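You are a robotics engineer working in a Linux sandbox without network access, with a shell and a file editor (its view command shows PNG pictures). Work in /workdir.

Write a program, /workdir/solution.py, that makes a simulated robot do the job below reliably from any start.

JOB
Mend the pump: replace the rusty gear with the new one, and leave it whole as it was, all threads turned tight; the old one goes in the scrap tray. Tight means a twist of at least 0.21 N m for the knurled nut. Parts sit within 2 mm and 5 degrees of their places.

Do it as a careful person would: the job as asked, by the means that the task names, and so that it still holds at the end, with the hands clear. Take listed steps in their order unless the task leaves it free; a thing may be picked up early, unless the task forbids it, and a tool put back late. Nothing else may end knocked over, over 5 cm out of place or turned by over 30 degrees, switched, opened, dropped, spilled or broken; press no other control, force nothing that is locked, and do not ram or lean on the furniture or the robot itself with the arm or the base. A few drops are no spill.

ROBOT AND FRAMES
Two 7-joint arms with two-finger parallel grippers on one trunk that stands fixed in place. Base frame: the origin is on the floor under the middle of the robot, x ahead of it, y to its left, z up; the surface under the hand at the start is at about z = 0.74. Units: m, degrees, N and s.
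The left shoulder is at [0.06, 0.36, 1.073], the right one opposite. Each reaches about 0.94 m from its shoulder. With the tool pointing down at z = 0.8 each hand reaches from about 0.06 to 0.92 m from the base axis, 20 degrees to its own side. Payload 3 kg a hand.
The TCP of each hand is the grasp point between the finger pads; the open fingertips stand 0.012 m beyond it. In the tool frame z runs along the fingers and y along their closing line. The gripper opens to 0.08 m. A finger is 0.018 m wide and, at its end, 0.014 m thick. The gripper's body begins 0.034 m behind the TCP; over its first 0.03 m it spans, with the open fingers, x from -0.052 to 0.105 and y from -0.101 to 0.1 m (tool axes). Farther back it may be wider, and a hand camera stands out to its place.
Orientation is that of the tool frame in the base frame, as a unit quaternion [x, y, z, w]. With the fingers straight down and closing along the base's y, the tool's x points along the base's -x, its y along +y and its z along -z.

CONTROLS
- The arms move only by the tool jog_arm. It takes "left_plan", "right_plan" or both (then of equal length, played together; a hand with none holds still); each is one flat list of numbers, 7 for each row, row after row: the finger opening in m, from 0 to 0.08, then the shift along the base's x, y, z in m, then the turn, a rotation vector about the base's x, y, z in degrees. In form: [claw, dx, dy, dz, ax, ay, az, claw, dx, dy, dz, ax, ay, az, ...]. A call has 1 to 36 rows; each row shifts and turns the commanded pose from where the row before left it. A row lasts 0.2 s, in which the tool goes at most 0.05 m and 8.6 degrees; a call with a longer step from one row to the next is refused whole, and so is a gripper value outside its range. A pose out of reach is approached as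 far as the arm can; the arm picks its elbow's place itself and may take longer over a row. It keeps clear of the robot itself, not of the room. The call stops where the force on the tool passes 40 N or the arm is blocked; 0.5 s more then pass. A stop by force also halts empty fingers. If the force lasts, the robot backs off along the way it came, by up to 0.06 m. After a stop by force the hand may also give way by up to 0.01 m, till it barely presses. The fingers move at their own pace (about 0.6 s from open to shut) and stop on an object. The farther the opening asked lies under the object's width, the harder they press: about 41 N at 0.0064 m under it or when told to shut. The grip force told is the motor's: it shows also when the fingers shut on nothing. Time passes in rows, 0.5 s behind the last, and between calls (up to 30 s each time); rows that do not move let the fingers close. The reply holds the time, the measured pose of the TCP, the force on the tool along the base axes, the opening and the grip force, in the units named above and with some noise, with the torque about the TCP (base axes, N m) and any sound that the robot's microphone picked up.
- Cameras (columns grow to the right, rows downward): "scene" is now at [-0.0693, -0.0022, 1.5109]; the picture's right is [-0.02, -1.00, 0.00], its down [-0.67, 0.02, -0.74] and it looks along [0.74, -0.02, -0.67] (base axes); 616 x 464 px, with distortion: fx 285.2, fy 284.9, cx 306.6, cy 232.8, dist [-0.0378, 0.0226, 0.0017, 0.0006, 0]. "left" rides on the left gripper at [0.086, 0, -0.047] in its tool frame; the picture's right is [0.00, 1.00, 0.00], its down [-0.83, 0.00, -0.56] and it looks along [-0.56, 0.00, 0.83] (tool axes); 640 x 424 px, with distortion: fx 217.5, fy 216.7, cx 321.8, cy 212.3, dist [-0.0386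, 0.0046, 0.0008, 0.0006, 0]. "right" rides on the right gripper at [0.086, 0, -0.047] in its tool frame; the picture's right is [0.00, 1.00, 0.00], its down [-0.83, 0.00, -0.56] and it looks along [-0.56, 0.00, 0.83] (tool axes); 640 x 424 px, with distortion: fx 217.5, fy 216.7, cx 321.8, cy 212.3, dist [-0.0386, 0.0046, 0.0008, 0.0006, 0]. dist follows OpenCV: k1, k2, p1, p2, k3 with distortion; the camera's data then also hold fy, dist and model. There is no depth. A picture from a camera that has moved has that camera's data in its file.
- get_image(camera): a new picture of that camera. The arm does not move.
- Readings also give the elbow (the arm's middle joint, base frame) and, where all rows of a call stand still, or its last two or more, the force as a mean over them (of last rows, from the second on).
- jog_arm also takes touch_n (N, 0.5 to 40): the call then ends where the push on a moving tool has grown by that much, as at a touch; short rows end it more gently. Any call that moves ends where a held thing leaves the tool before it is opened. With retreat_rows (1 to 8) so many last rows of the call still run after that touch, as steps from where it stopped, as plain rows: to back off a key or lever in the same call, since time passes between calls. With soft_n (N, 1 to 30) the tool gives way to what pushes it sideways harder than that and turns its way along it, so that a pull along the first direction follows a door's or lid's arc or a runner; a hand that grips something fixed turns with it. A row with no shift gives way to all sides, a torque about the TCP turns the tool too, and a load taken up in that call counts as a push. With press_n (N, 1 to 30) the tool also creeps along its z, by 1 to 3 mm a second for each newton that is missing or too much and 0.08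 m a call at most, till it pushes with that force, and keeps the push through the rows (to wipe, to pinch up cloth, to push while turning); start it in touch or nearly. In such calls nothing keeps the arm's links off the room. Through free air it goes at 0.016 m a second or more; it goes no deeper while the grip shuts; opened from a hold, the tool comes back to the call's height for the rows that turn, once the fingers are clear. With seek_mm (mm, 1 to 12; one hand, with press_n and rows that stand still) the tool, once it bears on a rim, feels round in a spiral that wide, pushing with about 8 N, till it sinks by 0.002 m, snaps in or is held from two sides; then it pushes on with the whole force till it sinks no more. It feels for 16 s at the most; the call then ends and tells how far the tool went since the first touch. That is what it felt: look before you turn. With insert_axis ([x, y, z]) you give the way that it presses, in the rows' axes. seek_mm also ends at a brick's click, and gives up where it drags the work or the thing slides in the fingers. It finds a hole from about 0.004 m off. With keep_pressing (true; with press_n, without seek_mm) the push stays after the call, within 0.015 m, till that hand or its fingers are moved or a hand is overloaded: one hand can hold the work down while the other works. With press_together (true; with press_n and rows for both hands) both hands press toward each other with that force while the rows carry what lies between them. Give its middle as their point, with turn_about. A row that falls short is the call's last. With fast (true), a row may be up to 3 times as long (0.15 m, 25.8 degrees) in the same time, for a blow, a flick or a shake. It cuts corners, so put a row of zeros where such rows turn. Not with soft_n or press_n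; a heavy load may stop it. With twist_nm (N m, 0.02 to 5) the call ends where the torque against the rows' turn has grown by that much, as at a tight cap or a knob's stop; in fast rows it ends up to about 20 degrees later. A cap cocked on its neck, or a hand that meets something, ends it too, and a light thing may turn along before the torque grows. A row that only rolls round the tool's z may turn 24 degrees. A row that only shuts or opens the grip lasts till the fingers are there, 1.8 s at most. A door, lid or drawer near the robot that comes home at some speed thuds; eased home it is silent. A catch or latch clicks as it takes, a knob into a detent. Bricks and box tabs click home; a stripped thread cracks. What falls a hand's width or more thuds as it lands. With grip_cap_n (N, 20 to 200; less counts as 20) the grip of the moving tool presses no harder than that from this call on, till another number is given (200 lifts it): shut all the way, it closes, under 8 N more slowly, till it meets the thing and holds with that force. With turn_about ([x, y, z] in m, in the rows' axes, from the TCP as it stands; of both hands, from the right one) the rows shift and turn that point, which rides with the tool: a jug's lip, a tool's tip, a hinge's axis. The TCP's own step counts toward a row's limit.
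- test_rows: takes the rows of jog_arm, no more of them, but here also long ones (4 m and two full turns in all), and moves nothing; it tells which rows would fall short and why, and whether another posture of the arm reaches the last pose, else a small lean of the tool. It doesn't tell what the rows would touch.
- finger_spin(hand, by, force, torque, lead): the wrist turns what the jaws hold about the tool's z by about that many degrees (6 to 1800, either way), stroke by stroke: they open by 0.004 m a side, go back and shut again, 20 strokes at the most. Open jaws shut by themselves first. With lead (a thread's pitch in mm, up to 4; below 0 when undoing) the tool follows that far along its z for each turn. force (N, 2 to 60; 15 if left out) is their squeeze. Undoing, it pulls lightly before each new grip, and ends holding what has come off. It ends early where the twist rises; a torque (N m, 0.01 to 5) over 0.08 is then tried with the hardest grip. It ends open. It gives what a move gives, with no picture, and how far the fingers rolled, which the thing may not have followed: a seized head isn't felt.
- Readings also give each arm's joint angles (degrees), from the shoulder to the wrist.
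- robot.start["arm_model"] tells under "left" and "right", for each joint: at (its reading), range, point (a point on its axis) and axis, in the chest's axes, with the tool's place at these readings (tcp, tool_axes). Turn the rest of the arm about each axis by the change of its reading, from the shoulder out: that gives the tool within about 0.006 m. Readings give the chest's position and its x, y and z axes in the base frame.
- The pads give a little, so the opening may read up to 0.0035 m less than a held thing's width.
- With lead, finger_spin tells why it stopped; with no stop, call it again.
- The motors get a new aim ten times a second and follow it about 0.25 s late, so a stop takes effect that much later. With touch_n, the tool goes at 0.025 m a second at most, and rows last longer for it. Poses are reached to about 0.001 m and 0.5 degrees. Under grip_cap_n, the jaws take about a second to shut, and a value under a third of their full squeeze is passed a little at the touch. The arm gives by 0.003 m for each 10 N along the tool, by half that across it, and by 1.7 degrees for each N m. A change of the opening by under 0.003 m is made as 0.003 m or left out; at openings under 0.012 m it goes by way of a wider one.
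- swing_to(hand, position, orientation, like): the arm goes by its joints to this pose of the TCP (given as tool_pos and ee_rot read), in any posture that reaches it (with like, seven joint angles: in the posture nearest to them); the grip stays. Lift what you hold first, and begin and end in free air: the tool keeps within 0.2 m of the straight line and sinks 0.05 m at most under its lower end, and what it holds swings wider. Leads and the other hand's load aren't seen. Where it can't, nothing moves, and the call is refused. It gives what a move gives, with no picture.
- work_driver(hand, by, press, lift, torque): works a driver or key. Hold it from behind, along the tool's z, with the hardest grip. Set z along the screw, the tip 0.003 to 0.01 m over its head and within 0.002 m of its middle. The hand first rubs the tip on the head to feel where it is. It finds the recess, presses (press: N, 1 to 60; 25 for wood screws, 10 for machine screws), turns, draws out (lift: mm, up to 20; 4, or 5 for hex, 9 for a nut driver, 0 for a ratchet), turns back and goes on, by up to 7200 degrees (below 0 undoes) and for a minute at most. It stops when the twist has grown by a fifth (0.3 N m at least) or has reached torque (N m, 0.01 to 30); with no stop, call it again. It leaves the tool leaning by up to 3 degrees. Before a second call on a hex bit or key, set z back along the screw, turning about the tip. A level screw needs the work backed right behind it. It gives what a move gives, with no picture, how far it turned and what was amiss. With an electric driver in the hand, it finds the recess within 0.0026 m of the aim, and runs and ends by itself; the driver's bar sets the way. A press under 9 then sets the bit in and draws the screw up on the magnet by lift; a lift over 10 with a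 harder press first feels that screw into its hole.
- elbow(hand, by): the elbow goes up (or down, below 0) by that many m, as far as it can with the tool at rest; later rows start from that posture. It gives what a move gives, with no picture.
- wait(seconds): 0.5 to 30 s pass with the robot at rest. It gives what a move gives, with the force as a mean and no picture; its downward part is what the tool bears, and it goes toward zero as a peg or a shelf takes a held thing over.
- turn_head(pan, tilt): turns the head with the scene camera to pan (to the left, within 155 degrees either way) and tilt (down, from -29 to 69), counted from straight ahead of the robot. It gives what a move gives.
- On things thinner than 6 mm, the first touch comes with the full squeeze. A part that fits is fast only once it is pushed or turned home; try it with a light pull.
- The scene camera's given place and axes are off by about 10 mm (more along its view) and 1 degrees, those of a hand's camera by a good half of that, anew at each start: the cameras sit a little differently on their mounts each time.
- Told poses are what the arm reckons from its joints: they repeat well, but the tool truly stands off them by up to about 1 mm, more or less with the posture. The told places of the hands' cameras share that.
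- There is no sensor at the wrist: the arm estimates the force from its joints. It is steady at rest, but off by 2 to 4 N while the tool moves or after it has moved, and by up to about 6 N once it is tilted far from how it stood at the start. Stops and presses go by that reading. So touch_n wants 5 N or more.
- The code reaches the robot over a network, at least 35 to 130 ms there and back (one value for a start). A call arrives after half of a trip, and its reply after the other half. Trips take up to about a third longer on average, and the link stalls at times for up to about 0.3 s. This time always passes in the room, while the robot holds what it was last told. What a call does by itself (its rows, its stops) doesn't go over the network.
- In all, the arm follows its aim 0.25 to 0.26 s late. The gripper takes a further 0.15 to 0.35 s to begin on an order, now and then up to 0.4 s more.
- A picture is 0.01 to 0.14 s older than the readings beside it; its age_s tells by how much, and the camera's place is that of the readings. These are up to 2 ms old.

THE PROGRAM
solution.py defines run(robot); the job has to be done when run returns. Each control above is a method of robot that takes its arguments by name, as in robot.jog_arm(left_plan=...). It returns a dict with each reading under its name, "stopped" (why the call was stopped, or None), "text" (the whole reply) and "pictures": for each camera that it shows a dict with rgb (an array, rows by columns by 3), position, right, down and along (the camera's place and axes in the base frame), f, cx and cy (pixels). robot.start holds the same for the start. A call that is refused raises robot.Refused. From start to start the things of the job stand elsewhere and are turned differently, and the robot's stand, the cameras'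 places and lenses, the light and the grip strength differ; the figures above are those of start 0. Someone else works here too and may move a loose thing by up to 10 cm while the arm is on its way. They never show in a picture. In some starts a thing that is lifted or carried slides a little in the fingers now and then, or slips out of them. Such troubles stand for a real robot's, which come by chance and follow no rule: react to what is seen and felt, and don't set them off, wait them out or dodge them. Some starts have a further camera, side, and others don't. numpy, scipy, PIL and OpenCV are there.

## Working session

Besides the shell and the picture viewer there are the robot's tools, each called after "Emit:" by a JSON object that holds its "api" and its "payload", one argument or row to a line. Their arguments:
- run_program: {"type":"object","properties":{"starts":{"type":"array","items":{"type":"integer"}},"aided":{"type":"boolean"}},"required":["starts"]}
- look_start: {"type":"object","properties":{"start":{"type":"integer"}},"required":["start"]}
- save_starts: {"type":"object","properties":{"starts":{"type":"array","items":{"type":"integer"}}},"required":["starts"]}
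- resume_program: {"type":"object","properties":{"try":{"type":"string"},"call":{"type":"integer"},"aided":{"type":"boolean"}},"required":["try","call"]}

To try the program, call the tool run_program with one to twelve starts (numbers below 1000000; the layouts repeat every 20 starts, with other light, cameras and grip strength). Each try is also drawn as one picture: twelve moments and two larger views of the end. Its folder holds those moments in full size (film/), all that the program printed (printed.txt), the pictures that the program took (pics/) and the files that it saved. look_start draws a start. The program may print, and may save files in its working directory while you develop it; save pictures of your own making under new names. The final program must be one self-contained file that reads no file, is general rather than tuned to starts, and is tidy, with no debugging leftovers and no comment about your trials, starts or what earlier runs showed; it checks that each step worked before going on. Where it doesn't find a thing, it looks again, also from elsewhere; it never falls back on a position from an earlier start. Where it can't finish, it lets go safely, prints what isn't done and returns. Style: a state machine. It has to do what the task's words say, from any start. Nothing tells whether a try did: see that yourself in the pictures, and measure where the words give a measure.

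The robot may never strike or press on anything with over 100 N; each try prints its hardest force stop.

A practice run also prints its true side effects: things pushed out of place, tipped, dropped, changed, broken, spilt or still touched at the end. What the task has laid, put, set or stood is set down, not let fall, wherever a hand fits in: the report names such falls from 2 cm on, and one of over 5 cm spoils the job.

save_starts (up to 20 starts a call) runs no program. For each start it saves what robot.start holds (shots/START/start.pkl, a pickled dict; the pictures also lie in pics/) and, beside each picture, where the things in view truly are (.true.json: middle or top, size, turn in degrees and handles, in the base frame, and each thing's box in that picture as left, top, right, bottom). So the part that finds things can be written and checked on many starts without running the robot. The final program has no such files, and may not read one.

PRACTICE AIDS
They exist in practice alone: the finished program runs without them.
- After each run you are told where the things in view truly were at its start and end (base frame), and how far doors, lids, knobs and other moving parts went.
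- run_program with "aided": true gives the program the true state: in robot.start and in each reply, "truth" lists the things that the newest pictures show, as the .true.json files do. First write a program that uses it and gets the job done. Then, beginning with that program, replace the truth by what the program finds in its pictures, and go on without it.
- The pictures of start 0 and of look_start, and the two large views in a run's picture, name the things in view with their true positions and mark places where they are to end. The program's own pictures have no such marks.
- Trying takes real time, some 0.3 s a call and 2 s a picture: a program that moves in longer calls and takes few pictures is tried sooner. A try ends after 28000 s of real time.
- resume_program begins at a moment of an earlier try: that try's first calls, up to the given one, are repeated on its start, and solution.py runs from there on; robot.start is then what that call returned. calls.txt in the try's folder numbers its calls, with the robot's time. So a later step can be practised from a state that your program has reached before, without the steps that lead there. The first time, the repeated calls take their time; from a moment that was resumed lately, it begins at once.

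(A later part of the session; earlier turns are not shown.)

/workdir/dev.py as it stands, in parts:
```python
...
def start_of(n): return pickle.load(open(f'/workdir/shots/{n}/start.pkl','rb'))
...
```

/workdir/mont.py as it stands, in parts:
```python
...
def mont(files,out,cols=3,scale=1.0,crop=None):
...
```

```bash
cd /workdir && cat src/c_fit.py
```

```text
# ----------------------------------------------------------------------------
# Pictures, and fitting shapes to their edges
# ----------------------------------------------------------------------------

def camera_pose(picture):
    T = shift(*picture["position"])
    axes = np.c_[picture["right"], picture["down"], picture["along"]]
    T[:3, :3] = Rotation.from_matrix(axes).as_matrix()
    return T


class Mount:
    """A hand's camera: its pose in the tool frame, the hand's own error, the table's hue in it."""

    def __init__(self, told):
        self.told, self.pose = told, told
        self.offset = np.zeros(3)
        self.grey = None
        self.measured = False


class View:
    """A picture of a hand camera, with the hand's pose and opening."""

    def __init__(self, picture, mount, position, gap):
        self.mount, self.gap = mount, gap
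        self.told = placed(camera_pose(picture) @ inverse(mount.told), position)
        self.focal = np.array([picture["f"], picture.get("fy", picture["f"])])
        self.centre = np.array([picture["cx"], picture["cy"]])
        self.dist = np.array(picture.get("dist", np.zeros(5)), float)
        self.rgb = np.asarray(picture["rgb"], np.float32)
        self.size = np.array(self.rgb.shape[1::-1])
        smooth = cv2.GaussianBlur(self.rgb, (0, 0), 0.7) / np.median(self.rgb)
        gx, gy = (cv2.Scharr(smooth, cv2.CV_32F, *d, scale=1 / 32) for d in ((1, 0), (0, 1)))
        self.tensor = np.dstack([(gx * gx - gy * gy).mean(2), (2 * gx * gy).mean(2)])
        self.clear_edge = 0.015 + 2.0 * math.sqrt(np.median(norm(self.tensor, axis=2)))

    @property
    def tool(self):
        return shift(*self.mount.offset) @ self.told

    @property
    def camera(self):
        return self.tool @ self.mount.pose

    @property
    def hand(self):
        return [(PALM_FRONT, self.tool), *fingers(self.tool, self.gap)]

    @cached_property
    def crests(self):
        """For edges of eight directions: how much more a pixel is on one than its neighbours."""
        maps = []
        for a in np.arange(8) * np.pi / 4:
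            square = np.maximum(self.tensor @ np.float32([math.cos(a), math.sin(a)]), 0)
            edge = square / (square + self.clear_edge ** 2)
            maps.append(cv2.GaussianBlur(edge, (0, 0), 0.6) - cv2.GaussianBlur(edge, (0, 0), 3.5))
        return np.pad(np.array(maps), ((0, 0), (1, 1), (1, 1)))

    @cached_property
    def raw_hue(self):
        """Redness and blueness, as logarithms."""
        r, g, b = np.log(cv2.GaussianBlur(self.rgb, (0, 0), 1.3) + 4).transpose(2, 0, 1)
        return np.dstack([r - g, b - g])

    def hue_within(self, hue, tolerance):
        return norm(self.raw_hue - self.mount.grey - hue, axis=2) < tolerance

    @cached_property
    def bare(self):
        """The pixels that show the bare table: wide, even stretches of its hue."""
        light = np.log(cv2.GaussianBlur(self.rgb.mean(2), (0, 0), 1.3) + 4)
        even = np.hypot(*np.gradient(light)) < 0.022
        even = ndimage.binary_opening(even & self.hue_within((0, 0), 0.04), iterations=2)
        labels = ndimage.label(even)[0]
        return even & (np.bincount(labels.ravel()) > 2500)[labels]

    def project(self, points):
        """The pixels of points that are given in the camera's frame."""
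        p = np.clip(points[..., :2] / np.maximum(points[..., 2:], 1e-3), -2.5, 2.5)
        k1, k2, p1, p2, k3 = self.dist
        x, y = p[..., 0], p[..., 1]
        r2 = x * x + y * y
        scale = 1 + r2 * (k1 + r2 * (k2 + r2 * k3))
        return np.stack([x * scale + 2 * p1 * x * y + p2 * (r2 + 2 * x * x),
                         y * scale + 2 * p2 * x * y + p1 * (r2 + 2 * y * y)],
                        -1) * self.focal + self.centre

    def pixels(self, points):
        return self.project(carry(inverse(self.camera), points))

    def on_level(self, pixel, z):
        """Where the ray through a pixel meets the level z."""
        K = np.diag([*self.focal, 1.0])
        K[:2, 2] = self.centre
        ray = self.camera[:3, :3] @ [*cv2.undistortPoints(np.array(pixel, float), K, self.dist).flat, 1]
        return self.camera[:3, 3] + ray * (z - self.camera[2, 3]) / min(ray[2], -1e-3)

    def inside(self, pixels, border=4):
        return ((pixels > border) & (pixels < self.size - 1 - border)).all(-1)

    def sees(self, points, blockers=()):
        """Which of the points lie in the picture, not behind a blocker."""
        seen = self.inside(self.pixels(points))
        for shape, T in blockers:
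            back = inverse(T)
            seen[seen] = ~shape.hides(carry(back, points[seen]), carry(back, self.camera[:3, 3]))
        return seen

    def contrast(self, pixels, normals):
        """The picture's slope at pixels[i, j] across an edge with the normal normals[i]."""
        a, b = cv2.remap(self.tensor, pixels.astype(np.float32), None, cv2.INTER_CUBIC).T
        nx, ny = normals.T
        across = (a * (nx * nx - ny * ny) + b * 2 * nx * ny).T
        return np.sqrt(np.maximum(across, 0)) / self.clear_edge


class Trace:
    """The edge points of a shape that should show in a view, as they lie in the picture."""

    def __init__(self, view, shape, pose, blockers=()):
        to_camera = inverse(view.camera) @ pose
        shown = shape.edges_from(inverse(to_camera)[:3, 3])
        shown = shown[view.sees(carry(pose, shape.points[shown]), blockers)]
        self.view, self.points = view, shape.points[shown]
        self.pixels = view.project(carry(to_camera, self.points))
        steps = view.project(carry(to_camera, self.points + 0.1 * shape.tangents[shown]))
        steps = (steps - self.pixels) * 10
        length = norm(steps, axis=1) + 1e-9
        self.normals = np.c_[steps[:, 1], -steps[:, 0]] / length[:, None]
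        self.weights = np.minimum(length, 3.0)

    def profile(self, offsets):
        if not len(self.points):
            return np.zeros((0, len(offsets)))
        return self.view.contrast(
            self.pixels[:, None] + offsets[:, None] * self.normals[:, None], self.normals)

    def snap(self, reach):
        """The nearest clear edge to each point within reach (pixels), and how sure it is."""
        offsets = np.arange(-reach - 1, reach + 1.01, 0.5)
        slope = self.profile(offsets)
        left, middle, right = slope[:, :-2], slope[:, 1:-1], slope[:, 2:]
        merit = ((middle >= left) & (middle > right)) * middle / (middle + 1.5)
        merit = merit * np.exp(-0.5 * (offsets[1:-1] / reach) ** 2)
        best = np.arange(len(slope)), merit.argmax(1)
        a, b, c = left[best], middle[best], right[best]
        offset = offsets[1:-1][best[1]] + 0.25 * (a - c) / np.minimum(a - 2 * b + c, -1e-6)
        sureness = (merit[best] > 0) * b * b / (b * b + 1)
        return self.pixels + np.clip(offset, -9, 9)[:, None] * self.normals, sureness

    def slid(self, shifts):
        """How well the edges fall on the picture's after each of the shifts (pixels)."""
        every = 1 + len(self.points) // 250
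        x, y = (self.pixels[::every, None] + shifts + 1.5).astype(np.int32).transpose(2, 0, 1)
        nx, ny = self.normals[::every].T
        direction = np.round(np.arctan2(ny, nx) * 8 / np.pi).astype(int)[:, None] % 8
        width, height = self.view.size
        found = self.view.crests[direction, y.clip(0, height + 1), x.clip(0, width + 1)]
        return every * self.weights[::every] @ found


def fit(scene, x, spread, reaches=(5, 3, 2, 1.5)):
    """Refines x so that the edges of scene(x) fall on the pictures' edges.

    scene(x) lists (view, shape, pose, blockers); spread is how far each of x may be off.
    """
    x, spread = np.array(x, float), np.array(spread, float)
    start = x.copy()
    for reach in reaches:
        traces = [Trace(*item) for item in scene(x)]
        snaps = [trace.snap(reach) for trace in traces]
        weights = np.concatenate([t.weights * s[1] for t, s in zip(traces, snaps)]) / 3

        def misses(at):
            return np.concatenate([
                ((view.project(carry(inverse(view.camera) @ pose, trace.points)) - snap[0])
                 * trace.normals).sum(1)
                for (view, _, pose, _), trace, snap in zip(scene(at), traces, snaps)])

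        miss = misses(x)
        slopes = np.array([(misses(x + 1e-3 * step) - miss) * 1e3 for step in np.diag(spread)]).T
        step = np.zeros(len(x))
        for _ in range(5):
            w = weights / (1 + ((miss + slopes @ step) / (0.35 * reach)) ** 2) ** 2
            step = -np.linalg.solve(slopes.T * w @ slopes + np.eye(len(x)),
                                    slopes.T * w @ miss + (x - start) / spread)
        x = x + step * spread
    scene(x)
    return x


def refined(views, shape, pose, spread, blockers=(), pivot=None):
    """The pose fitted to the views; spread is along and about the pivot's axes."""
    if pivot is None:
        pivot = shift(*carry(pose, shape.middle))
    local = inverse(pivot) @ pose

    def moved(x):
        return pivot @ nudged(np.eye(4), x) @ local

    return moved(fit(lambda x: [(view, shape, moved(x), [*view.hand, *blockers]) for view in views],
                     np.zeros(6), spread, (4, 3, 2, 1.5)))


def agreement(views, shape, pose, blockers=()):
    """How well the views bear a shape's edges out: about 0 by chance, 1 at best."""
    traces = [Trace(view, shape, pose, [*view.hand, *blockers]) for view in views]
    length = sum(trace.weights.sum() for trace in traces)
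    return sum(trace.slid(np.zeros((1, 2)))[0] for trace in traces) / (0.45 * length + 10)


def search(views, shape, poses, reach, axes=np.eye(3)[:2], blockers=()):
    """Slides each pose along two axes, by up to reach. Returns the poses, the likeliest first."""
    blockers = [[*view.hand, *blockers] for view in views]
    middle = carry(poses[0], shape.middle)
    slopes = [(view.pixels(middle + 1e-3 * axes) - view.pixels(middle)) * 1e3 for view in views]
    step = 1.3 / max(norm(slope, axis=1).max() for slope in slopes)
    grid = np.mgrid[-reach:reach:step, -reach:reach:step].reshape(2, -1).T
    grid = grid[norm(grid, axis=1) < reach]
    found = []
    for pose in poses:
        scores = sum(Trace(view, shape, pose, hiding).slid(grid @ slope)
                     for view, slope, hiding in zip(views, slopes, blockers))
        found.append((scores.max(), shift(*grid[scores.argmax()] @ axes) @ pose))
    return sorted(found, key=lambda item: -item[0])


def pads_in(view):
    """The scene of a view's own finger pads."""
    return [(view, shape, view.tool @ shift(y=side * view.gap / 2), ())
            for side, shape in PAD_EDGES.items()]


def mount_by_pads(view):
    """Moves the view's camera mount to where the open fingers show."""
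    mount, pixels = view.mount, np.mgrid[-45:46, -45:46].reshape(2, -1).T
    found = []
    for farther in np.arange(0.84, 1.17, 0.02):
        mount.pose = placed(mount.told, farther * mount.told[:3, 3])
        scores = sum(Trace(*item).slid(pixels) for item in pads_in(view))
        depth = inverse(mount.pose)[2, 3]
        found.append((scores.max(), mount.pose @ shift(*-pixels[scores.argmax()] / view.focal * depth)))
    start = max(found, key=lambda item: item[0])[1]

    def scene(x):
        mount.pose = nudged(start, x)
        return pads_in(view)

    fit(scene, np.zeros(6), [0.005] * 3 + [0.4] * 3, (4, 3, 2, 1.5))
```

```bash
cd /workdir && cat src/d_table.py src/e_things.py; cat dev.py
```

```text
# ----------------------------------------------------------------------------
# The table top
# ----------------------------------------------------------------------------

CELL = 0.004


def cells_round(middle, reach):
    """A level grid of points."""
    x, y = np.mgrid[-reach:reach:CELL, -reach:reach:CELL]
    return np.dstack([x, y, 0 * x]) + middle


def sampled(view, image, cells, blockers):
    """An image's values at the cells, and whether each is in view with no blocker on its ray."""
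    beyond = (1.5 * cells - 0.5 * view.camera[:3, 3]).reshape(-1, 3)
    seen = view.sees(beyond, [*view.hand, *blockers]).reshape(cells.shape[:2])
    seen = ndimage.binary_erosion(seen, iterations=2)
    pixels = view.pixels(cells).astype(np.float32)
    return seen * cv2.remap(image.astype(np.float32), pixels, None, cv2.INTER_LINEAR), seen


def spots(views, masks, middle, reach, size, blockers):
    """Places on the level of `middle` where the masks show a patch of about this size."""
    cells = cells_round(middle, reach)
    marks, seen = np.sum([sampled(view, mask, cells, blockers)
                          for view, mask in zip(views, masks)], axis=0)
    likeness = (marks / np.maximum(seen, 1)) ** 2
    patch = (ndimage.gaussian_filter(likeness, 0.25 * size / CELL)
             - ndimage.gaussian_filter(likeness, 0.8 * size / CELL))
    peaks = (patch == ndimage.maximum_filter(patch, round(size / CELL))) & (patch > 0.17)
    return list(cells[peaks][np.argsort(-patch[peaks])])


class TableMap:
    """Where the table is bare, and where something that isn't known may stand."""

    def __init__(self, middle):
        self.cells = cells_round(middle, 0.7)
        self.z = middle[2]
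        self.bare, self.behind_known = np.zeros((2, *self.cells.shape[:2]), bool)
        self.room, self.bank = np.zeros(self.bare.shape), np.zeros((0, 3))

    def add(self, view, known):
        in_view = sampled(view, view.bare, self.cells, ())[1]
        bare, seen = sampled(view, view.bare, self.cells, known)
        sharp = norm(self.cells - view.camera[:3, 3], axis=2) < 0.7
        self.bare |= (bare > 0.5) & sharp
        self.behind_known |= in_view & ~seen
        free = ~ndimage.binary_opening(~self.bare, np.ones((5, 5)))
        self.room = ndimage.distance_transform_edt(free) * CELL
        # What is not known, beyond the table's near edge, counts as a steep bank.
        unknown = ~free & ~self.behind_known & np.maximum.accumulate(free, axis=0)
        unknown = ndimage.binary_opening(unknown, np.ones((5, 5)))
        height = np.minimum(2 * ndimage.distance_transform_edt(unknown) * CELL, 0.27)
        self.bank = (self.cells + height[..., None] * UP)[::3, ::3][unknown[::3, ::3]]

    def room_at(self, points):
        """How far the bare table reaches round each of the points."""
        index = np.round((points - self.cells[0, 0])[..., :2] / CELL).astype(int)
        return self.room[tuple(np.moveaxis(index.clip(0, len(self.room) - 1), -1, 0))]
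# ----------------------------------------------------------------------------
# Things: how they look, how they may lie, and how they can be gripped
# ----------------------------------------------------------------------------

# Hues are redness and blueness against the table's, with a tolerance.
STEEL, TEAL, BRASS = ((0, 0), 0.1), ((-0.6, -0.06), 0.32), ((0.35, -0.85), 0.33)
RUST, RED, WOOD = ((0.4, -0.14), 0.22), ((1.1, -0.1), 0.45), ((0.25, -0.47), 0.17)

DOWN = turn(y=180)


def stance(position, yaw, lean=(0, 0, 0)):
    """A tool pose: pointing down, turned by yaw, then leaning by a rotation vector."""
    return shift(*position) @ turn(*lean) @ turn(z=yaw) @ DOWN


class Thing:
    """A thing on the bench. `rests` are the tilts it can lie at, `period` its symmetry."""

    rests = (0,)

    def __init__(self, name, shape, size, look=STEEL, period=360.0):
        self.name, self.shape, self.size, self.look, self.period = name, shape, size * MM, look, period
        self.pose = self.seat = None

    @property
    def middle(self):
        return carry(self.pose, self.shape.middle)

    def mask(self, view):
        return view.hue_within(*self.look) & ~view.bare

    def lying(self, point, yaw=0.0, tilt=0.0):
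        """Its pose at rest on a level, with its middle above a point of that level."""
        T = turn(z=yaw) @ turn(y=tilt) @ turn(z=self.period / 2 if tilt else 0)
        lowest = carry(T, self.shape.skin)[:, 2].min() if tilt else 0
        return placed(T, point - [*carry(T, self.shape.middle)[:2], lowest])

    def rest_poses(self, point):
        steps = {True: np.arange(0, self.period, 5.0), False: np.arange(0, 360, 12.0)}
        return [self.lying(point, yaw, tilt) for tilt in self.rests for yaw in steps[tilt % 180 == 0]]

    def alike(self, pose):
        """The poses that are as good as this one."""
        return [pose]


class Grasp:
    """A way to take a thing: the tool in the thing's frame, and the width that it closes on."""

    def __init__(self, tool, width, slack, lean=0.0):
        self.tool, self.width, self.opening, self.lean = tool, width * MM, (width + slack) * MM, lean


class Flange(Thing):
    """The cover or the wear plate, taken across its width."""

    def __init__(self, name, shape, look, period, grip_height):
        super().__init__(name, shape, 80, look, period)
        self.grip_height = grip_height

    def grasps(self):
        return [Grasp(stance((x * MM, 0, self.grip_height * MM), yaw), 58, 18, abs(x) / 3)
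                for x in (0, -20, 20, -40, 40) for yaw in (0, 180)]


class Round(Thing):
    """A gear or a nut, taken across its axis with the closing line level."""

    def holds(self, slant):
        """Height, width and slack of its grips for a tool at this angle to its axis."""
        raise NotImplementedError

    def alike(self, pose):
        step = self.period if self.period > 10 else 15.0
        return [pose @ turn(z=a) for a in np.arange(0, 359, step)]

    def grasps(self):
        axis = self.pose[:3, 2]
        standing = norm(axis[:2]) < 0.15
        yaws = np.arange(0, 360, 15.0) if standing else bearing(axis) + np.array([0, 180])
        found = []
        for yaw in yaws:
            for lean in np.arange(-50, 51, 10.0 if standing else 5.0):
                tool = inverse(self.pose) @ stance((0, 0, 0), yaw) @ turn(y=lean)
                slant = angle_between(tool[:3, 2], -UP)
                found += [Grasp(placed(tool, height * MM * UP), width, slack, abs(lean))
                          for height, width, slack in self.holds(slant)]
        return found


class Gear(Round):
    rests = (0, 43, 90, 127, 180)

    def __init__(self, name, look):
        super().__init__(name, GEAR, 45, look, TOOTH)

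    def holds(self, slant):
        a = math.radians(slant)
        by_shaft = [(36.3 + 12 * math.cos(a) + 9 * math.sin(a), 14, 16)] if slant <= 90 else []
        return by_shaft + ([(24.5, 44, 16)] if tilt_of(self.pose) > 20 else [])


class Nut(Round):
    rests = (0, 90, 180)

    def __init__(self, name):
        super().__init__(name, NUT, 28, STEEL, 5.0)

    def holds(self, slant):
        return [(26.5, 28, 11)]
# development helpers (not part of the solution)
import json,glob,pickle,os,sys,time
_ns={}
for _f in sorted(glob.glob('/workdir/src/*.py')):
    exec(compile(open(_f).read(),_f,'exec'),globals())
class _S:
    def support(self):
        """For each point, 0 to 1: whether an edge has its crest there."""
        slope = self.profile(np.array([-2.0, -0.7, 0.0, 0.7, 2.0]))
        crest = slope[:, 1:4].max(1)
        share = crest / np.maximum(slope.max(1), 1e-6)
        return crest * crest / (crest * crest + 1) * share ** 2

Trace.support=_S.support
def load_pic(png):
    d=json.load(open(png[:-4]+'.json')); d['rgb']=cv2.imread(png)[:,:,::-1].copy(); return d
def tool_of(r,h):
    T=shift(*r[h+'_tool_pos']); T[:3,:3]=Rotation.from_quat(r[h+'_ee_rot']).as_matrix(); return T
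def start_of(n): return pickle.load(open(f'/workdir/shots/{n}/start.pkl','rb'))
def told(n,h):
    s=start_of(n); return inverse(tool_of(s,h))@camera_pose(s['pictures'][h])
def overlay(view,items,scale=3,pad=25,crop=True,rot=True):
    im=cv2.resize(np.clip(view.rgb[:,:,::-1],0,255).astype(np.uint8),None,fx=scale,fy=scale,interpolation=cv2.INTER_CUBIC)
    allp=[]
    for shape,pose,*bl in items:
        t=Trace(view,shape,pose,bl[0] if bl else ()); s=t.support()
        for p,v in zip(t.pixels,s):
            q=((p+0.5)*scale-0.5)
            cv2.circle(im,(int(round(q[0]*8)),int(round(q[1]*8))),8,(0,int(255*min(1,2*v)),255 if v<0.5 else 0) if v<0.5 else (255,0,255),-1,cv2.LINE_AA,3)
        allp.append(t.pixels)
    allp=np.concatenate(allp) if allp else np.zeros((0,2))
    if crop and len(allp):
        a=np.maximum(allp.min(0)-pad,0).astype(int)*scale;b=(allp.max(0)+pad).astype(int)*scale
        im=im[a[1]:b[1],a[0]:b[0]]
    return cv2.rotate(im,cv2.ROTATE_180) if rot else im
```

```bash
cd /workdir && cat lib0.py t1.py; cat t_id.py; cat t_map.py; cat t_fit3.py; cat mont.py mv.py
```

```text
import numpy as np, math, pickle
from scipy.spatial.transform import Rotation as Rot
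DOWN = Rot.from_quat([0,1,0,0])
def rz(a): return Rot.from_euler('z',a,degrees=True)
def ori(yaw=0,pitch=0,roll=0):
    return rz(yaw)*Rot.from_euler('y',-pitch,degrees=True)*Rot.from_euler('x',roll,degrees=True)*DOWN
def split(R):
    # R = lean * rz(yaw) * DOWN
    z=R.apply([0,0,1]); ax=np.cross([0,0,-1],z); s=np.linalg.norm(ax)
    lean=ax/s*math.atan2(s,-z[2]) if s>1e-9 else np.zeros(3)
    return (Rot.from_rotvec(-lean)*R*DOWN.inv()).as_rotvec(degrees=True)[2],lean
class Arm:
    def __init__(s,robot,hand):
        s.r=robot; s.h=hand; s.last=robot.start; s.claw=0.08
        s.sync()
        s.claw=min(0.08,s.last[hand+'_finger_gap']+0.0001) if s.last[hand+'_gripper_force']<3 else 0.0
    def sync(s):
        s.p=np.array(s.last[s.h+'_tool_pos']); s.R=Rot.from_quat(s.last[s.h+'_ee_rot'])
    @property
    def pos(s): return np.array(s.last[s.h+'_tool_pos'])
    @property
    def rot(s): return Rot.from_quat(s.last[s.h+'_ee_rot'])
    @property
    def F(s): return np.array(s.last[s.h+'_contact_force'])
    @property
    def gap(s): return s.last[s.h+'_finger_gap']
    @property
    def yaw(s):
        q=s.last[s.h+'_joint angles']; est=(q[0]+q[2]-q[6])*(1 if s.h=='right' else -1)
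        y,_=split(s.rot); return y+360*round((est-y)/360)
    def show(s,tag=''):
        l=s.last;h=s.h
        print(f"[{tag}] t={l['time']} p={l[h+'_tool_pos']} yaw={s.yaw:.1f} lean={np.degrees(split(s.rot)[1][:2]).round(1)} F={l[h+'_contact_force']} T={l[h+'_wrist_torque']} gap={l[h+'_finger_gap']} gf={l[h+'_gripper_force']}")
        extra=[x for x in l['text'].split('\n') if not x.startswith(('time','left_','right_','chest','head pan','right joints','left joints'))]
        if extra: print('     ',' | '.join(extra)[:260])
    def jog(s,rows,**kw):
        s.last=s.r.jog_arm(**{s.h+'_plan':[float(x) for r in rows for x in r]},**kw); return s.last
    def go(s,p=None,yaw=None,pitch=0,roll=0,claw=None,step=0.04,turn=8,**kw):
        s.sync()
        p=s.p if p is None else np.array(p,float)
        y0=s.yaw; l0=split(s.R)[1]
        if yaw is None: y1,l1=y0,l0
        else:
            y1,l1=split(ori(yaw,pitch,roll)); y1+=360*round((yaw-y1)/360)
        if claw is not None: s.claw=claw
        d=p-s.p
        n=max(1,math.ceil(np.linalg.norm(d)/step),math.ceil(math.hypot(y1-y0,np.degrees(np.linalg.norm(l1-l0)))/turn))
        Rs=[Rot.from_rotvec(l0+(l1-l0)*k/n)*rz(y0+(y1-y0)*k/n)*DOWN for k in range(n+1)]
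        rows=[[s.claw,*(d/n),*(Rs[k+1]*Rs[k].inv()).as_rotvec(degrees=True)] for k in range(n)]
        while rows:
            s.jog(rows[:36],**kw); rows=rows[36:]
            if s.last['stopped']: break
        return s.last
    def grip(s,claw,**kw):
        s.claw=claw; return s.jog([[claw,0,0,0,0,0,0]],**kw)
    def pic(s,name=None,cam=None):
        r=s.r.get_image(camera=cam or s.h)
        if name: pickle.dump((s.last,r),open(name+'.pkl','wb'))
        return r
def things(r,name): return [t for t in r['truth'] if t['name']==name]
def tell(r,*names):
    for t in r['truth']:
        if any(n in t['name'] for n in names): print('    *',t['name'],t.get('centre'),t['yaw'],t.get('tilt'),t.get('foot_top_z'),t['size'])
def run(robot):
    R=Arm(robot,'right'); L=Arm(robot,'left')
    p=np.array(things(robot.start,'wear plate')[0]['centre']); p[2]=0.74
    r=robot.test_rows(right_plan=[0.08,0,0,-0.05,0,0,0]); print({k:v for k,v in r.items() if k!='pictures'})
    r=robot.test_rows(right_plan=[0.08,0,0,-0.05,0,0,0, 0.08,0.5,0,0,0,0,0, 0.08,-0.5,0,0,0,0,0, 0.08,0,0,0,0,0,-150]); print(r['text'])
    r=robot.test_rows(right_plan=[0.08,0,0,0,0,0,120, 0.08,0,0,0,0,0,120,0.08,0,0,0,0,0,120]); print(r['text'])
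    r=robot.test_rows(right_plan=[0.08,0,0,0,0,80,0]); print(r['text'])
    r=robot.test_rows(right_plan=[0.08,-0.05,0.55,0,0,0,0]); print(r['text'])
    L.go([0.42,0.5,1.08],0)
    log=[]
    def look(d,yaw,pitch=0,claw=0.08,roll=0):
        R.go(p+d,yaw,pitch,roll,claw=claw); a=R.last
        p0=robot.get_image(camera='right')['pictures']['right'] if len(log)<3 else None
        R.last=robot.wait(seconds=0.7)
        pic=robot.get_image(camera='right')['pictures']['right']
        log.append(dict(before={k:v for k,v in a.items() if k!='pictures'},after={k:v for k,v in R.last.items() if k!='pictures'},pic=pic,p0=p0))
    look([-0.04,0,0.30],0)
    look([-0.02,0,0.17],0)
    look([0,0,0.17],-90,claw=0.05)
    look([0,0,0.17],-45,claw=0.03)
    look([0,0,0.17],45,claw=0.014)
    look([0,0,0.17],90,claw=0.0)
    look([0,0,0.17],135)
    look([0,0,0.17],180)
    look([0,0,0.17],225)
    look([0,-0.08,0.14],90)
    look([0,-0.02,0.20],90,pitch=-20)
    look([-0.08,-0.05,0.14],30,pitch=20)
    look([-0.05,0.05,0.14],-45)
    look([-0.05,-0.2,0.28],0)
    look([-0.05,0.15,0.28],0)
    pickle.dump((robot.start,log),open('log.pkl','wb'))
from dev import *
from mont import mont
np.set_printoptions(precision=3,suppress=True,linewidth=190)
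def whole(P): return [(CASING,P),(PLATE,P@shift(z=.054)),(COVER,P@shift(z=.062)),(DRIVE_GEAR,P@shift(.0195,0,.019))]+[(NUT,P@shift(s*.058,0,.076)) for s in (-1,1)]
ims=[]
for n,idx in ((2,(13,10)),(7,(2,7)),(13,(1,7)),(1,(13,10)),(1,(1,5)),(6,(1,7)),(11,(13,2))):
    s,log=pickle.load(open(f'runs/012_start{n}/log.pkl','rb')); m=Mount(told(n,'right'))
    T={t['name']:t for l in [s]+[l['after'] for l in log] for t in l['truth']}
    p=np.array(T['wear plate']['centre']);p[2]=.74; P=shift(*p)@turn(z=90)
    vs=[View(l['pic'],m,l['after']['right_tool_pos'],l['after']['right_finger_gap']) for l in log]
    mount_by_pads(vs[0]); m0=m.pose; L=whole(P)
    def scene(x):
        m.pose=nudged(m0,x); return [(v,sh,Q,L[:i]+L[i+1:]+v.hand) for v in (vs[1],vs[2],vs[6]) for i,(sh,Q) in enumerate(L)]+pads_in(vs[1])
    fit(scene,np.zeros(6),[.003]*3+[.7]*3)
    known=L+[(BLOCK,shift(*T['gear block']['centre'][:2],.74)@turn(z=T['gear block']['yaw']))]
    g=Gear('g',STEEL); use=[vs[i] for i in idx]; c=np.array(T['new gear']['centre']); t=time.time()
    for pt in ([c[0]+.008,c[1]-.005,.74],[p[0]-.13,p[1]+.12,.74],[p[0]+.22,p[1],.74])[:3 if n==2 else 1]:
        r=search(use,GEAR,g.rest_poses(np.array(pt)),.022,blockers=known); t1=time.time(); o=[]
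        best={}
        for sc,Q in r: best.setdefault(round(tilt_of(Q)),(sc,Q))
        res=[]
        for k,(sc,Q) in best.items():
            Q=refined(use,GEAR,Q,[.004,.004,.0007,2,2,8],known); a=agreement(use,GEAR,Q,known); res.append((a,Q)); o.append(f'{k}:{sc:.0f}/{a:.2f}')
        Q=max(res,key=lambda a:a[0])[1]
        print(n,c,carry(Q,np.array([0,0,.0275])),round(tilt_of(Q),1),o,round(t1-t,1),round(time.time()-t1,1))
        if pt[0]==c[0]+.008: ims+=[overlay(v,[(GEAR,Q,known)],3,10) for v in use]
    print('    pump parts',[round(agreement([vs[1],vs[5]],sh,Q,L[:i]+L[i+1:]),2) for i,(sh,Q) in enumerate(L)],'3mm off',[round(agreement([vs[1],vs[5]],sh,shift(z=.003)@Q,L[:i]+L[i+1:]),2) for i,(sh,Q) in enumerate(L)])
mont(ims,'v/a.png',5,1)
from dev import *
from mont import mont
np.set_printoptions(precision=3,suppress=True,linewidth=190)
def whole(P): return [(CASING,P),(PLATE,P@shift(z=.054)),(COVER,P@shift(z=.062)),(DRIVE_GEAR,P@shift(.0195,0,.019))]+[(NUT,P@shift(s*.058,0,.076)) for s in (-1,1)]
ims=[];ims2=[]
for n in (2,7,13,1,6,11):
    s,log=pickle.load(open(f'runs/012_start{n}/log.pkl','rb')); m=Mount(told(n,'right'))
    T={t['name']:t for l in [s]+[l['after'] for l in log] for t in l['truth']}
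    p=np.array(T['wear plate']['centre']);p[2]=.74; P=shift(*p)@turn(z=90)
    vs=[View(l['pic'],m,l['after']['right_tool_pos'],l['after']['right_finger_gap']) for l in log]
    mount_by_pads(vs[0])
    ring=np.c_[np.r_[circle(.13,*p[:2],60),circle(.15,*p[:2],60)],np.full(120,.74)]
    q=vs[0].pixels(ring[vs[0].sees(ring,vs[0].hand)]).round().astype(int); m.grey=np.median(vs[0].raw_hue[q[:,1],q[:,0]],0)
    known=whole(P)+[(TRAY,shift(*(p+[.05,.3,0]))@turn(z=90)),(BLOCK,shift(*T['gear block']['centre'][:2],.74)@turn(z=T['gear block']['yaw']))]
    tm=TableMap(p); t=time.time(); use=[vs[i] for i in (0,13,14,2,5,7)]
    for v in use: tm.add(v,known)
    t1=time.time()
    sp=spots(use,[~v.bare&v.hue_within((0,0),.1) for v in use],p+[0,0,.02],.6,.045,known)
    print(n,round(t1-t,1),round(time.time()-t1,1),T['new gear']['centre'],len(sp),np.array(sp)[:4,:2].tolist() if 0 else np.array(sp)[:4,:2].ravel())
    im=np.dstack([tm.room*4000,tm.behind_known*120,tm.height*900+(tm.height>0)*60]).clip(0,255).astype(np.uint8)
    for k,q in enumerate(sp[:8]):
        i=((q-tm.cells[0,0])[:2]/CELL).astype(int); cv2.circle(im,(int(i[1]),int(i[0])),6,(255,255,255),1)
    ims.append(im[::-1,::-1][40:280]); o=use[0].rgb[:,:,::-1].copy(); o[use[0].bare]*=[1,.6,1]; ims2.append(cv2.rotate(o.astype(np.uint8),cv2.ROTATE_180))
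mont(ims,'v/a.png',3,1.5); mont(ims2,'v/b.png',3,.8)
from dims import *
D=dict(a0=6.4,a1=6.5,a2=4.6,a3=1.8,r0=15.75,r3=22.5,gt=34.7,gb=14.7,sr=7,st=54,tr=6.5,pr=23,pz=54,z1=52.2,zf=54,ur=4,uz=87,ut=3.3,dz=96.4,
       h1=5.5,h2=8,pn=7.5,pf=7.7,pb=0.3,c1=5,c2=8,cb=.3,bore=7.3,floor=33.5)
S={k:1.2 for k in D}; S['r3']=.3
def outline(g):
    flank=((g.r0,g.a0),(18,g.a1),(20.3,g.a2),(g.r3,g.a3))
    tooth=[(r,-a) for r,a in flank]+[(r,a) for r,a in flank[::-1]]
    r,a=np.array([(r,a+k*TOOTH) for k in range(TEETH) for r,a in tooth]).T
    return np.c_[r*np.cos(np.radians(a)),r*np.sin(np.radians(a))]
def build(d):
    g=type('d',(),d); F=oblong(140,58,16)
    def gear(top):
        s=Shape(1.3).prism(circle(g.sr),0,14.5,'bottom sides').prism(circle(g.sr),34.5,top,'sides').curve(circle(g.tr),top+.01).prism(circle(17),g.gb,g.gt)
        return s.curve(outline(g),g.gt)
    c=Shape(2.5).prism(oblong(200.6,104.5,6.5),0,8.5,'top bottom sides').prism(F,8.5,52,'bottom sides').curve(F,g.z1,1).curve(F,g.zf,-1)
    for x in (-1,1):
        f=shift(z=31.4*MM)@turn(x=90*x)
        c.prism(circle(9.7),29,38,'top sides',f).prism(circle(10.4),38,41.9,'top',f)
        for y in (-1,1): c.prism(circle(6.4,x*86,y*39),8.5,12.3,'top')
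        c.prism(circle(g.ur,x*58,corners=16),54,g.uz,'sides').curve(circle(g.ut,x*58),g.uz+.01)
        c.curve(circle(g.pr,x*19.5,corners=60),g.pz,where=lambda p:p[:,0]*x>1)
    pl=Shape(2.5).prism(F,0,7.4,'sides').curve(F,g.pb).curve(F,g.pn,1).curve(F,g.pf,-1)
    co=Shape(2.5).prism(F,0,13,'sides top').curve(F,g.cb).curve(circle(g.c2,19.5),20)
    for x in (-1,1):
        pl.curve(circle(g.h1,x*58),7.8).curve(circle(g.h2,x*19.5),7.8)
        co.prism(circle(13.8,x*19.5),13.3,19.8,'top bottom sides').curve(circle(g.c1,x*58),13.7)
    return dict(c=c,g=gear(g.st),d=gear(g.dz-19),pl=pl,co=co)
P=shift(.63,-.1,.74)@turn(z=90)
def at(e,z=.74): return shift(e[0],e[1],z)@turn(z=e[2])
def items(v,sh,e):
    L=[]
    if 'c' in v.has: L+=[(sh['c'],P),(sh['d'],P@shift(.0195,0,.019)@turn(z=e[0]))]
    if 'o' in v.has: L+=[(sh['g'],P@shift(-.0195,0,.019)@turn(z=e[1]))]
    if 'P' in v.has: L+=[(sh['pl'],P@shift(z=.054))]
    if 'n' in v.has: L+=[(sh['g'],at(e[2:5]))]
    if 'v' in v.has: L+=[(sh['co'],at(e[5:8]))]
    if 'p' in v.has: L+=[(sh['pl'],at(e[8:11]))]
    return together(L)
dev.hand_parts=lambda gap:[(HIDE,turn(z=a)@shift(y=gap/2)) for a in (0,180)]
HIDE=Shape(5).prism(oblong(18,14,y=7),-6,10,'').prism(oblong(18,24,y=12),-34,-6,'')
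_,MP=pickle.load(open('dims2.pkl','rb')); m=Mount(told(2,'right')); m.pose=MP[0]
def V(r,n,has,gap=0.08):
    v=View(load_pic(glob.glob(f'runs/{r}*/pics/{n:03d}_right.png')[0]),m,gap); v.has=has; return v
vv=[V('005',75,'cPv'),V('005',77,'cPv'),V('005',92,'con'),V('005',94,'conv'),V('005',96,'conv'),V('006',98,'covp'),V('006',115,'cnv',.04),V('006',117,'cvp',.04),V('006',132,'n',.03),V('006',141,'vp',.014),V('008',150,'vp'),V('008',163,'cPv')]
os.system("grep -n 'place\\|park\\|0.7535\\|0.753' runs/005_start2/solution.py | head")
e0=[180,180,.57,-.302,82,.515,-.1,90,.44,-.1,90]
sh=build(D)
mont([overlay(v,items(v,sh,e0),1,crop=False) for v in vv],'v/a.png',3,.8)
if len(sys.argv)>1:
    e0=eval(sys.argv[1])
    D,e,ms,vs=bundle(build,D,S,[(m,vv)],items,e0,[5,5,.001,.001,5,.005,.005,2,.005,.005,2],(6,5,4,3,2,1.5,1.5),(.001,.15))
    print(e,ms*[1e3,1e3,1e3,1,1,1]); sh=build(D)
    mont([overlay(vv[i],items(vv[i],sh,e)[a:b],sc) for i,a,b,sc in ((4,0,3,4),(6,0,2,4),(8,0,1,7),(10,0,2,3))],'v/a.png',2,.9)
import sys,cv2,numpy as np
def mont(files,out,cols=3,scale=1.0,crop=None):
    ims=[]
    for f in files:
        im=cv2.imread(f) if isinstance(f,str) else f
        if crop: im=im[crop[1]:crop[3],crop[0]:crop[2]]
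        im=cv2.resize(im,None,fx=scale,fy=scale,interpolation=cv2.INTER_CUBIC if scale>1 else cv2.INTER_AREA)
        if isinstance(f,str): cv2.putText(im,f[-32:],(3,12),0,0.4,(0,255,255),1)
        ims.append(im)
    h=max(i.shape[0] for i in ims);w=max(i.shape[1] for i in ims)
    rows=(len(ims)+cols-1)//cols
    o=np.zeros((rows*h,cols*w,3),np.uint8)
    for k,i in enumerate(ims):
        o[k//cols*h:k//cols*h+i.shape[0],k%cols*w:k%cols*w+i.shape[1]]=i
    cv2.imwrite(out,o)
if __name__=='__main__':
    mont(sys.argv[4:],sys.argv[1],int(sys.argv[2]),float(sys.argv[3]))
import sys,cv2,glob
from mont import mont
# usage: mv.py run cols scale n1 n2 ...
run=sorted(glob.glob(f'runs/{sys.argv[1]}*'))[0]
ims=[]
for n in sys.argv[4:]:
    f=glob.glob(f'{run}/pics/{int(n):03d}_*.png')[0]
    im=cv2.imread(f)
    if 'scene' not in f: im=cv2.rotate(im,cv2.ROTATE_180)
    cv2.putText(im,n,(3,14),0,0.5,(0,255,255),1); ims.append(im)
mont(ims,'v/a.png',int(sys.argv[2]),float(sys.argv[3]))
```

View /workdir/start0/pics/000_scene.png

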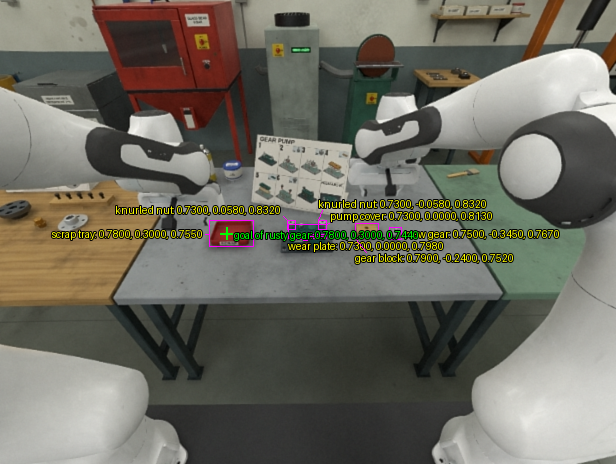

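```bash
cd /workdir && ls runs runs/012_start2 runs/012_start2/pics | head -60; cat shots/0/pics/000_scene.true.json | head -c 3000
```

```text
runs:
002_start0
003_start2
004_start2
005_start2
006_start2
007_start2
008_start2
009_start2
010_start3
010_start5
011_start2
012_start1
012_start11
012_start13
012_start2
012_start6
012_start7

runs/012_start2:
calls.txt
film
film.png
log.pkl
pics
printed.txt
solution.py

runs/012_start2/pics:
000_left.json
000_left.png
000_right.json
000_right.png
000_scene.json
000_scene.png
008_right.json
008_right.png
011_right.json
011_right.png
013_right.json
013_right.png
015_right.json
015_right.png
018_right.json
018_right.png
020_right.json
020_right.png
023_right.json
023_right.png
027_right.json
027_right.png
030_right.json
030_right.png
034_right.json
034_right.png
037_right.json
037_right.png
041_right.json
041_right.png
045_right.json
{"time_s": 0.0, "things": [{"name": "drive gear", "centre": [0.73, 0.019, 0.798], "size": [0.045, 0.045, 0.079], "yaw": -90.0, "tilt": 0, "foot_top_z": [0.759, 0.838]}, {"name": "new gear", "centre": [0.75, -0.345, 0.767], "size": [0.045, 0.045, 0.055], "yaw": -123.0, "tilt": 0, "foot_top_z": [0.74, 0.795], "box": [389, 227, 401, 239]}, {"name": "wear plate", "centre": [0.73, 0.0, 0.798], "size": [0.14, 0.058, 0.008], "yaw": -90.0, "tilt": 0, "foot_top_z": [0.794, 0.802], "box": [288, 234, 326, 238]}, {"name": "pump cover", "centre": [0.73, 0.0, 0.813], "size": [0.14, 0.058, 0.022], "yaw": -90.0, "tilt": 0, "foot_top_z": [0.802, 0.824], "box": [288, 224, 326, 236]}, {"name": "knurled nut", "centre": [0.73, 0.058, 0.832], "size": [0.028, 0.028, 0.032], "yaw": -90.0, "tilt": 0, "foot_top_z": [0.816, 0.848], "box": [287, 220, 295, 229]}, {"name": "knurled nut", "centre": [0.73, -0.058, 0.832], "size":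 [0.028, 0.028, 0.032], "yaw": -90.0, "tilt": 0, "foot_top_z": [0.816, 0.848], "box": [318, 220, 326, 229]}, {"name": "scrap", "top": [0.78, 0.3, 0.744], "size": [0.14, 0.11], "yaw": -90.0}, {"name": "gear block", "centre": [0.79, -0.24, 0.752], "size": [0.082, 0.064, 0.024], "yaw": -90.0, "tilt": 0, "foot_top_z": [0.74, 0.764], "box": [355, 223, 378, 238]}, {"name": "scrap tray", "centre": [0.78, 0.3, 0.755], "size": [0.15, 0.12, 0.03], "yaw": -90.0, "tilt": 0, "foot_top_z": [0.74, 0.77], "box": [209, 220, 253, 246]}]}
```

```bash
cd /workdir && cat > lay.py <<'E'
from dev import *
from mont import mont
ims=[]
for n in range(20):
    s=start_of(n); T={}
    for f in glob.glob(f'shots/{n}/pics/*.true.json'):
        for t in json.load(open(f))['things']: T[t['name']]=t
    g=T.get('new gear',{}); 
    print(n,'pump',T['wear plate']['centre'][:2],'gear',g.get('centre'),g.get('tilt'),'blk',T.get('gear block',{}).get('centre'),'L',s['left_tool_pos'],'R',s['right_tool_pos'],list(s['pictures']))
    if n<12: ims.append(cv2.rotate(s['pictures']['right']['rgb'][:,:,::-1].copy(),cv2.ROTATE_180))
mont(ims,'v/a.png',3,.8)
print(start_of(0)['arm_model']['right'])
E
python3 lay.py
```

```text
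0 pump [0.73, 0.0] gear [0.75, -0.345, 0.767] 0 blk [0.79, -0.24, 0.752] L [0.5114, 0.3109, 1.0359] R [0.6575, -0.2261, 1.023] ['scene', 'right', 'left']
1 pump [0.63, -0.1] gear [0.666, -0.258, 0.762] 90 blk [0.739, -0.279, 0.752] L [0.6133, 0.2426, 1.0422] R [0.4987, -0.2613, 1.1151] ['scene', 'right', 'left', 'side']
2 pump [0.63, -0.1] gear [0.57, -0.302, 0.767] 0 blk [0.69, -0.34, 0.752] L [0.6212, 0.2891, 1.0283] R [0.5828, -0.2558, 1.0267] ['scene', 'right', 'left']
3 pump [0.63, -0.1] gear [0.58, -0.298, 0.767] 0 blk [0.69, -0.34, 0.752] L [0.5, 0.2317, 1.0241] R [0.4847, -0.2784, 1.1176] ['scene', 'right', 'left']
4 pump [0.68, -0.15] gear [0.688, -0.491, 0.767] 0 blk [0.74, -0.39, 0.752] L [0.5757, 0.1459, 1.117] R [0.6041, -0.3022, 1.0462] ['scene', 'right', 'left']
5 pump [0.63, -0.1] gear [0.608, -0.31, 0.767] 0 blk [0.69, -0.34, 0.752] L [0.6413, 0.2367, 1.0456] R [0.6082, -0.2643, 1.0449] ['scene', 'right', 'left']
6 pump [0.73, -0.1] gear [0.627, -0.111, 0.767] 0 blk [0.79, -0.34, 0.752] L [0.5608, 0.2613, 1.0797] R [0.5095, -0.2223, 1.0683] ['scene', 'right', 'left', 'side']
7 pump [0.73, -0.1] gear [0.839, -0.21, 0.767] 0 blk None L [0.4865, 0.2128, 1.0526] R [0.4872, -0.1828, 1.1027] ['scene', 'right', 'left']
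8 pump [0.63, -0.2] gear [0.76, -0.24, 0.767] 0 blk [0.69, -0.44, 0.752] L [0.4059, 0.0569, 1.1082] R [0.4938, -0.3426, 1.0622] ['scene', 'right', 'left']
9 pump [0.63, -0.2] gear [0.74, -0.299, 0.767] 0 blk [0.69, -0.44, 0.752] L [0.4979, 0.1327, 1.0624] R [0.5989, -0.3563, 1.111] ['scene', 'right', 'left', 'side']
10 pump [0.68, -0.2] gear [0.824, -0.543, 0.767] 0 blk [0.74, -0.44, 0.752] L [0.5602, 0.1217, 1.1112] R [0.4591, -0.2868, 1.0183] ['scene', 'right', 'left', 'side']
11 pump [0.63, -0.1] gear [0.777, -0.342, 0.767] 0 blk [0.69, -0.34, 0.752] L [0.6367, 0.2438, 1.0966] R [0.5879, -0.3071, 1.0466] ['scene', 'right', 'left']
12 pump [0.63, -0.1] gear [0.733, -0.112, 0.767] 0 blk [0.69, -0.34, 0.752] L [0.6285, 0.1652, 1.0595] R [0.6069, -0.3418, 1.0284] ['scene', 'right', 'left']
13 pump [0.68, 0.0] gear [0.798, 0.093, 0.767] 0 blk [0.74, -0.24, 0.752] L [0.4774, 0.2162, 1.0965] R [0.5852, -0.1524, 1.0306] ['scene', 'right', 'left']
14 pump [0.73, -0.15] gear [0.718, -0.348, 0.767] 0 blk None L [0.6184, 0.1941, 1.1205] R [0.4273, -0.3029, 1.0614] ['scene', 'right', 'left']
15 pump [0.63, -0.05] gear [0.739, -0.129, 0.767] 0 blk [0.69, -0.29, 0.752] L [0.4725, 0.252, 1.0352] R [0.515, -0.217, 1.1115] ['scene', 'right', 'left', 'side']
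16 pump [0.63, -0.1] gear [0.731, -0.079, 0.767] 0 blk [0.69, -0.34, 0.752] L [0.5606, 0.2253, 1.0608] R [0.5273, -0.2363, 1.0371] ['scene', 'right', 'left']
17 pump [0.63, -0.15] gear [0.845, -0.366, 0.767] 0 blk [0.69, -0.39, 0.752] L [0.6757, 0.1437, 1.017] R [0.5816, -0.3516, 1.0563] ['scene', 'right', 'left', 'side']
18 pump [0.63, -0.15] gear [0.588, -0.367, 0.767] 0 blk [0.69, -0.39, 0.752] L [0.5062, 0.1563, 1.0289] R [0.4977, -0.2613, 1.0546] ['scene', 'right', 'left']
19 pump [0.73, -0.15] gear [0.801, -0.514, 0.767] 0 blk [0.79, -0.39, 0.752] L [0.6214, 0.1799, 1.1183] R [0.5139, -0.3139, 1.065] ['scene', 'right', 'left']
{'at': [8.21, 13.52, 4.74, 108.17, -1.32, 58.3, 13.62], 'range': [[-164.0, 164.0], [-99.0, 99.0], [-164.0, 164.0], [6.0, 174.0], [-164.0, 164.0], [-33.0, 179.0], [-209.0, 119.0]], 'point': [[0.06, -0.36, 0.0], [0.06, -0.36, 0.0], [0.1331, -0.3495, 0.3072], [0.2112, -0.3313, 0.288], [0.5716, -0.2467, 0.1568], [0.5716, -0.2467, 0.1568], [0.6573, -0.2261, 0.0499]], 'axis': [[0.0, 0.0, 1.0], [-0.1428, 0.9898, 0.0], [0.2313, 0.0334, 0.9723], [-0.2218, 0.9749, 0.0193], [0.8278, 0.1988, -0.5246], [-0.2337, 0.9723, -0.0003], [0.0011, -0.0001, -1.0]], 'slides': [False, False, False, False, False, False, False], 'tcp': [0.6574, -0.2261, -0.0501], 'tool_axes': [[-1.0, 0.0018, -0.0011], [0.0018, 1.0, -0.0001], [0.0011, -0.0001, -1.0]]}
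```

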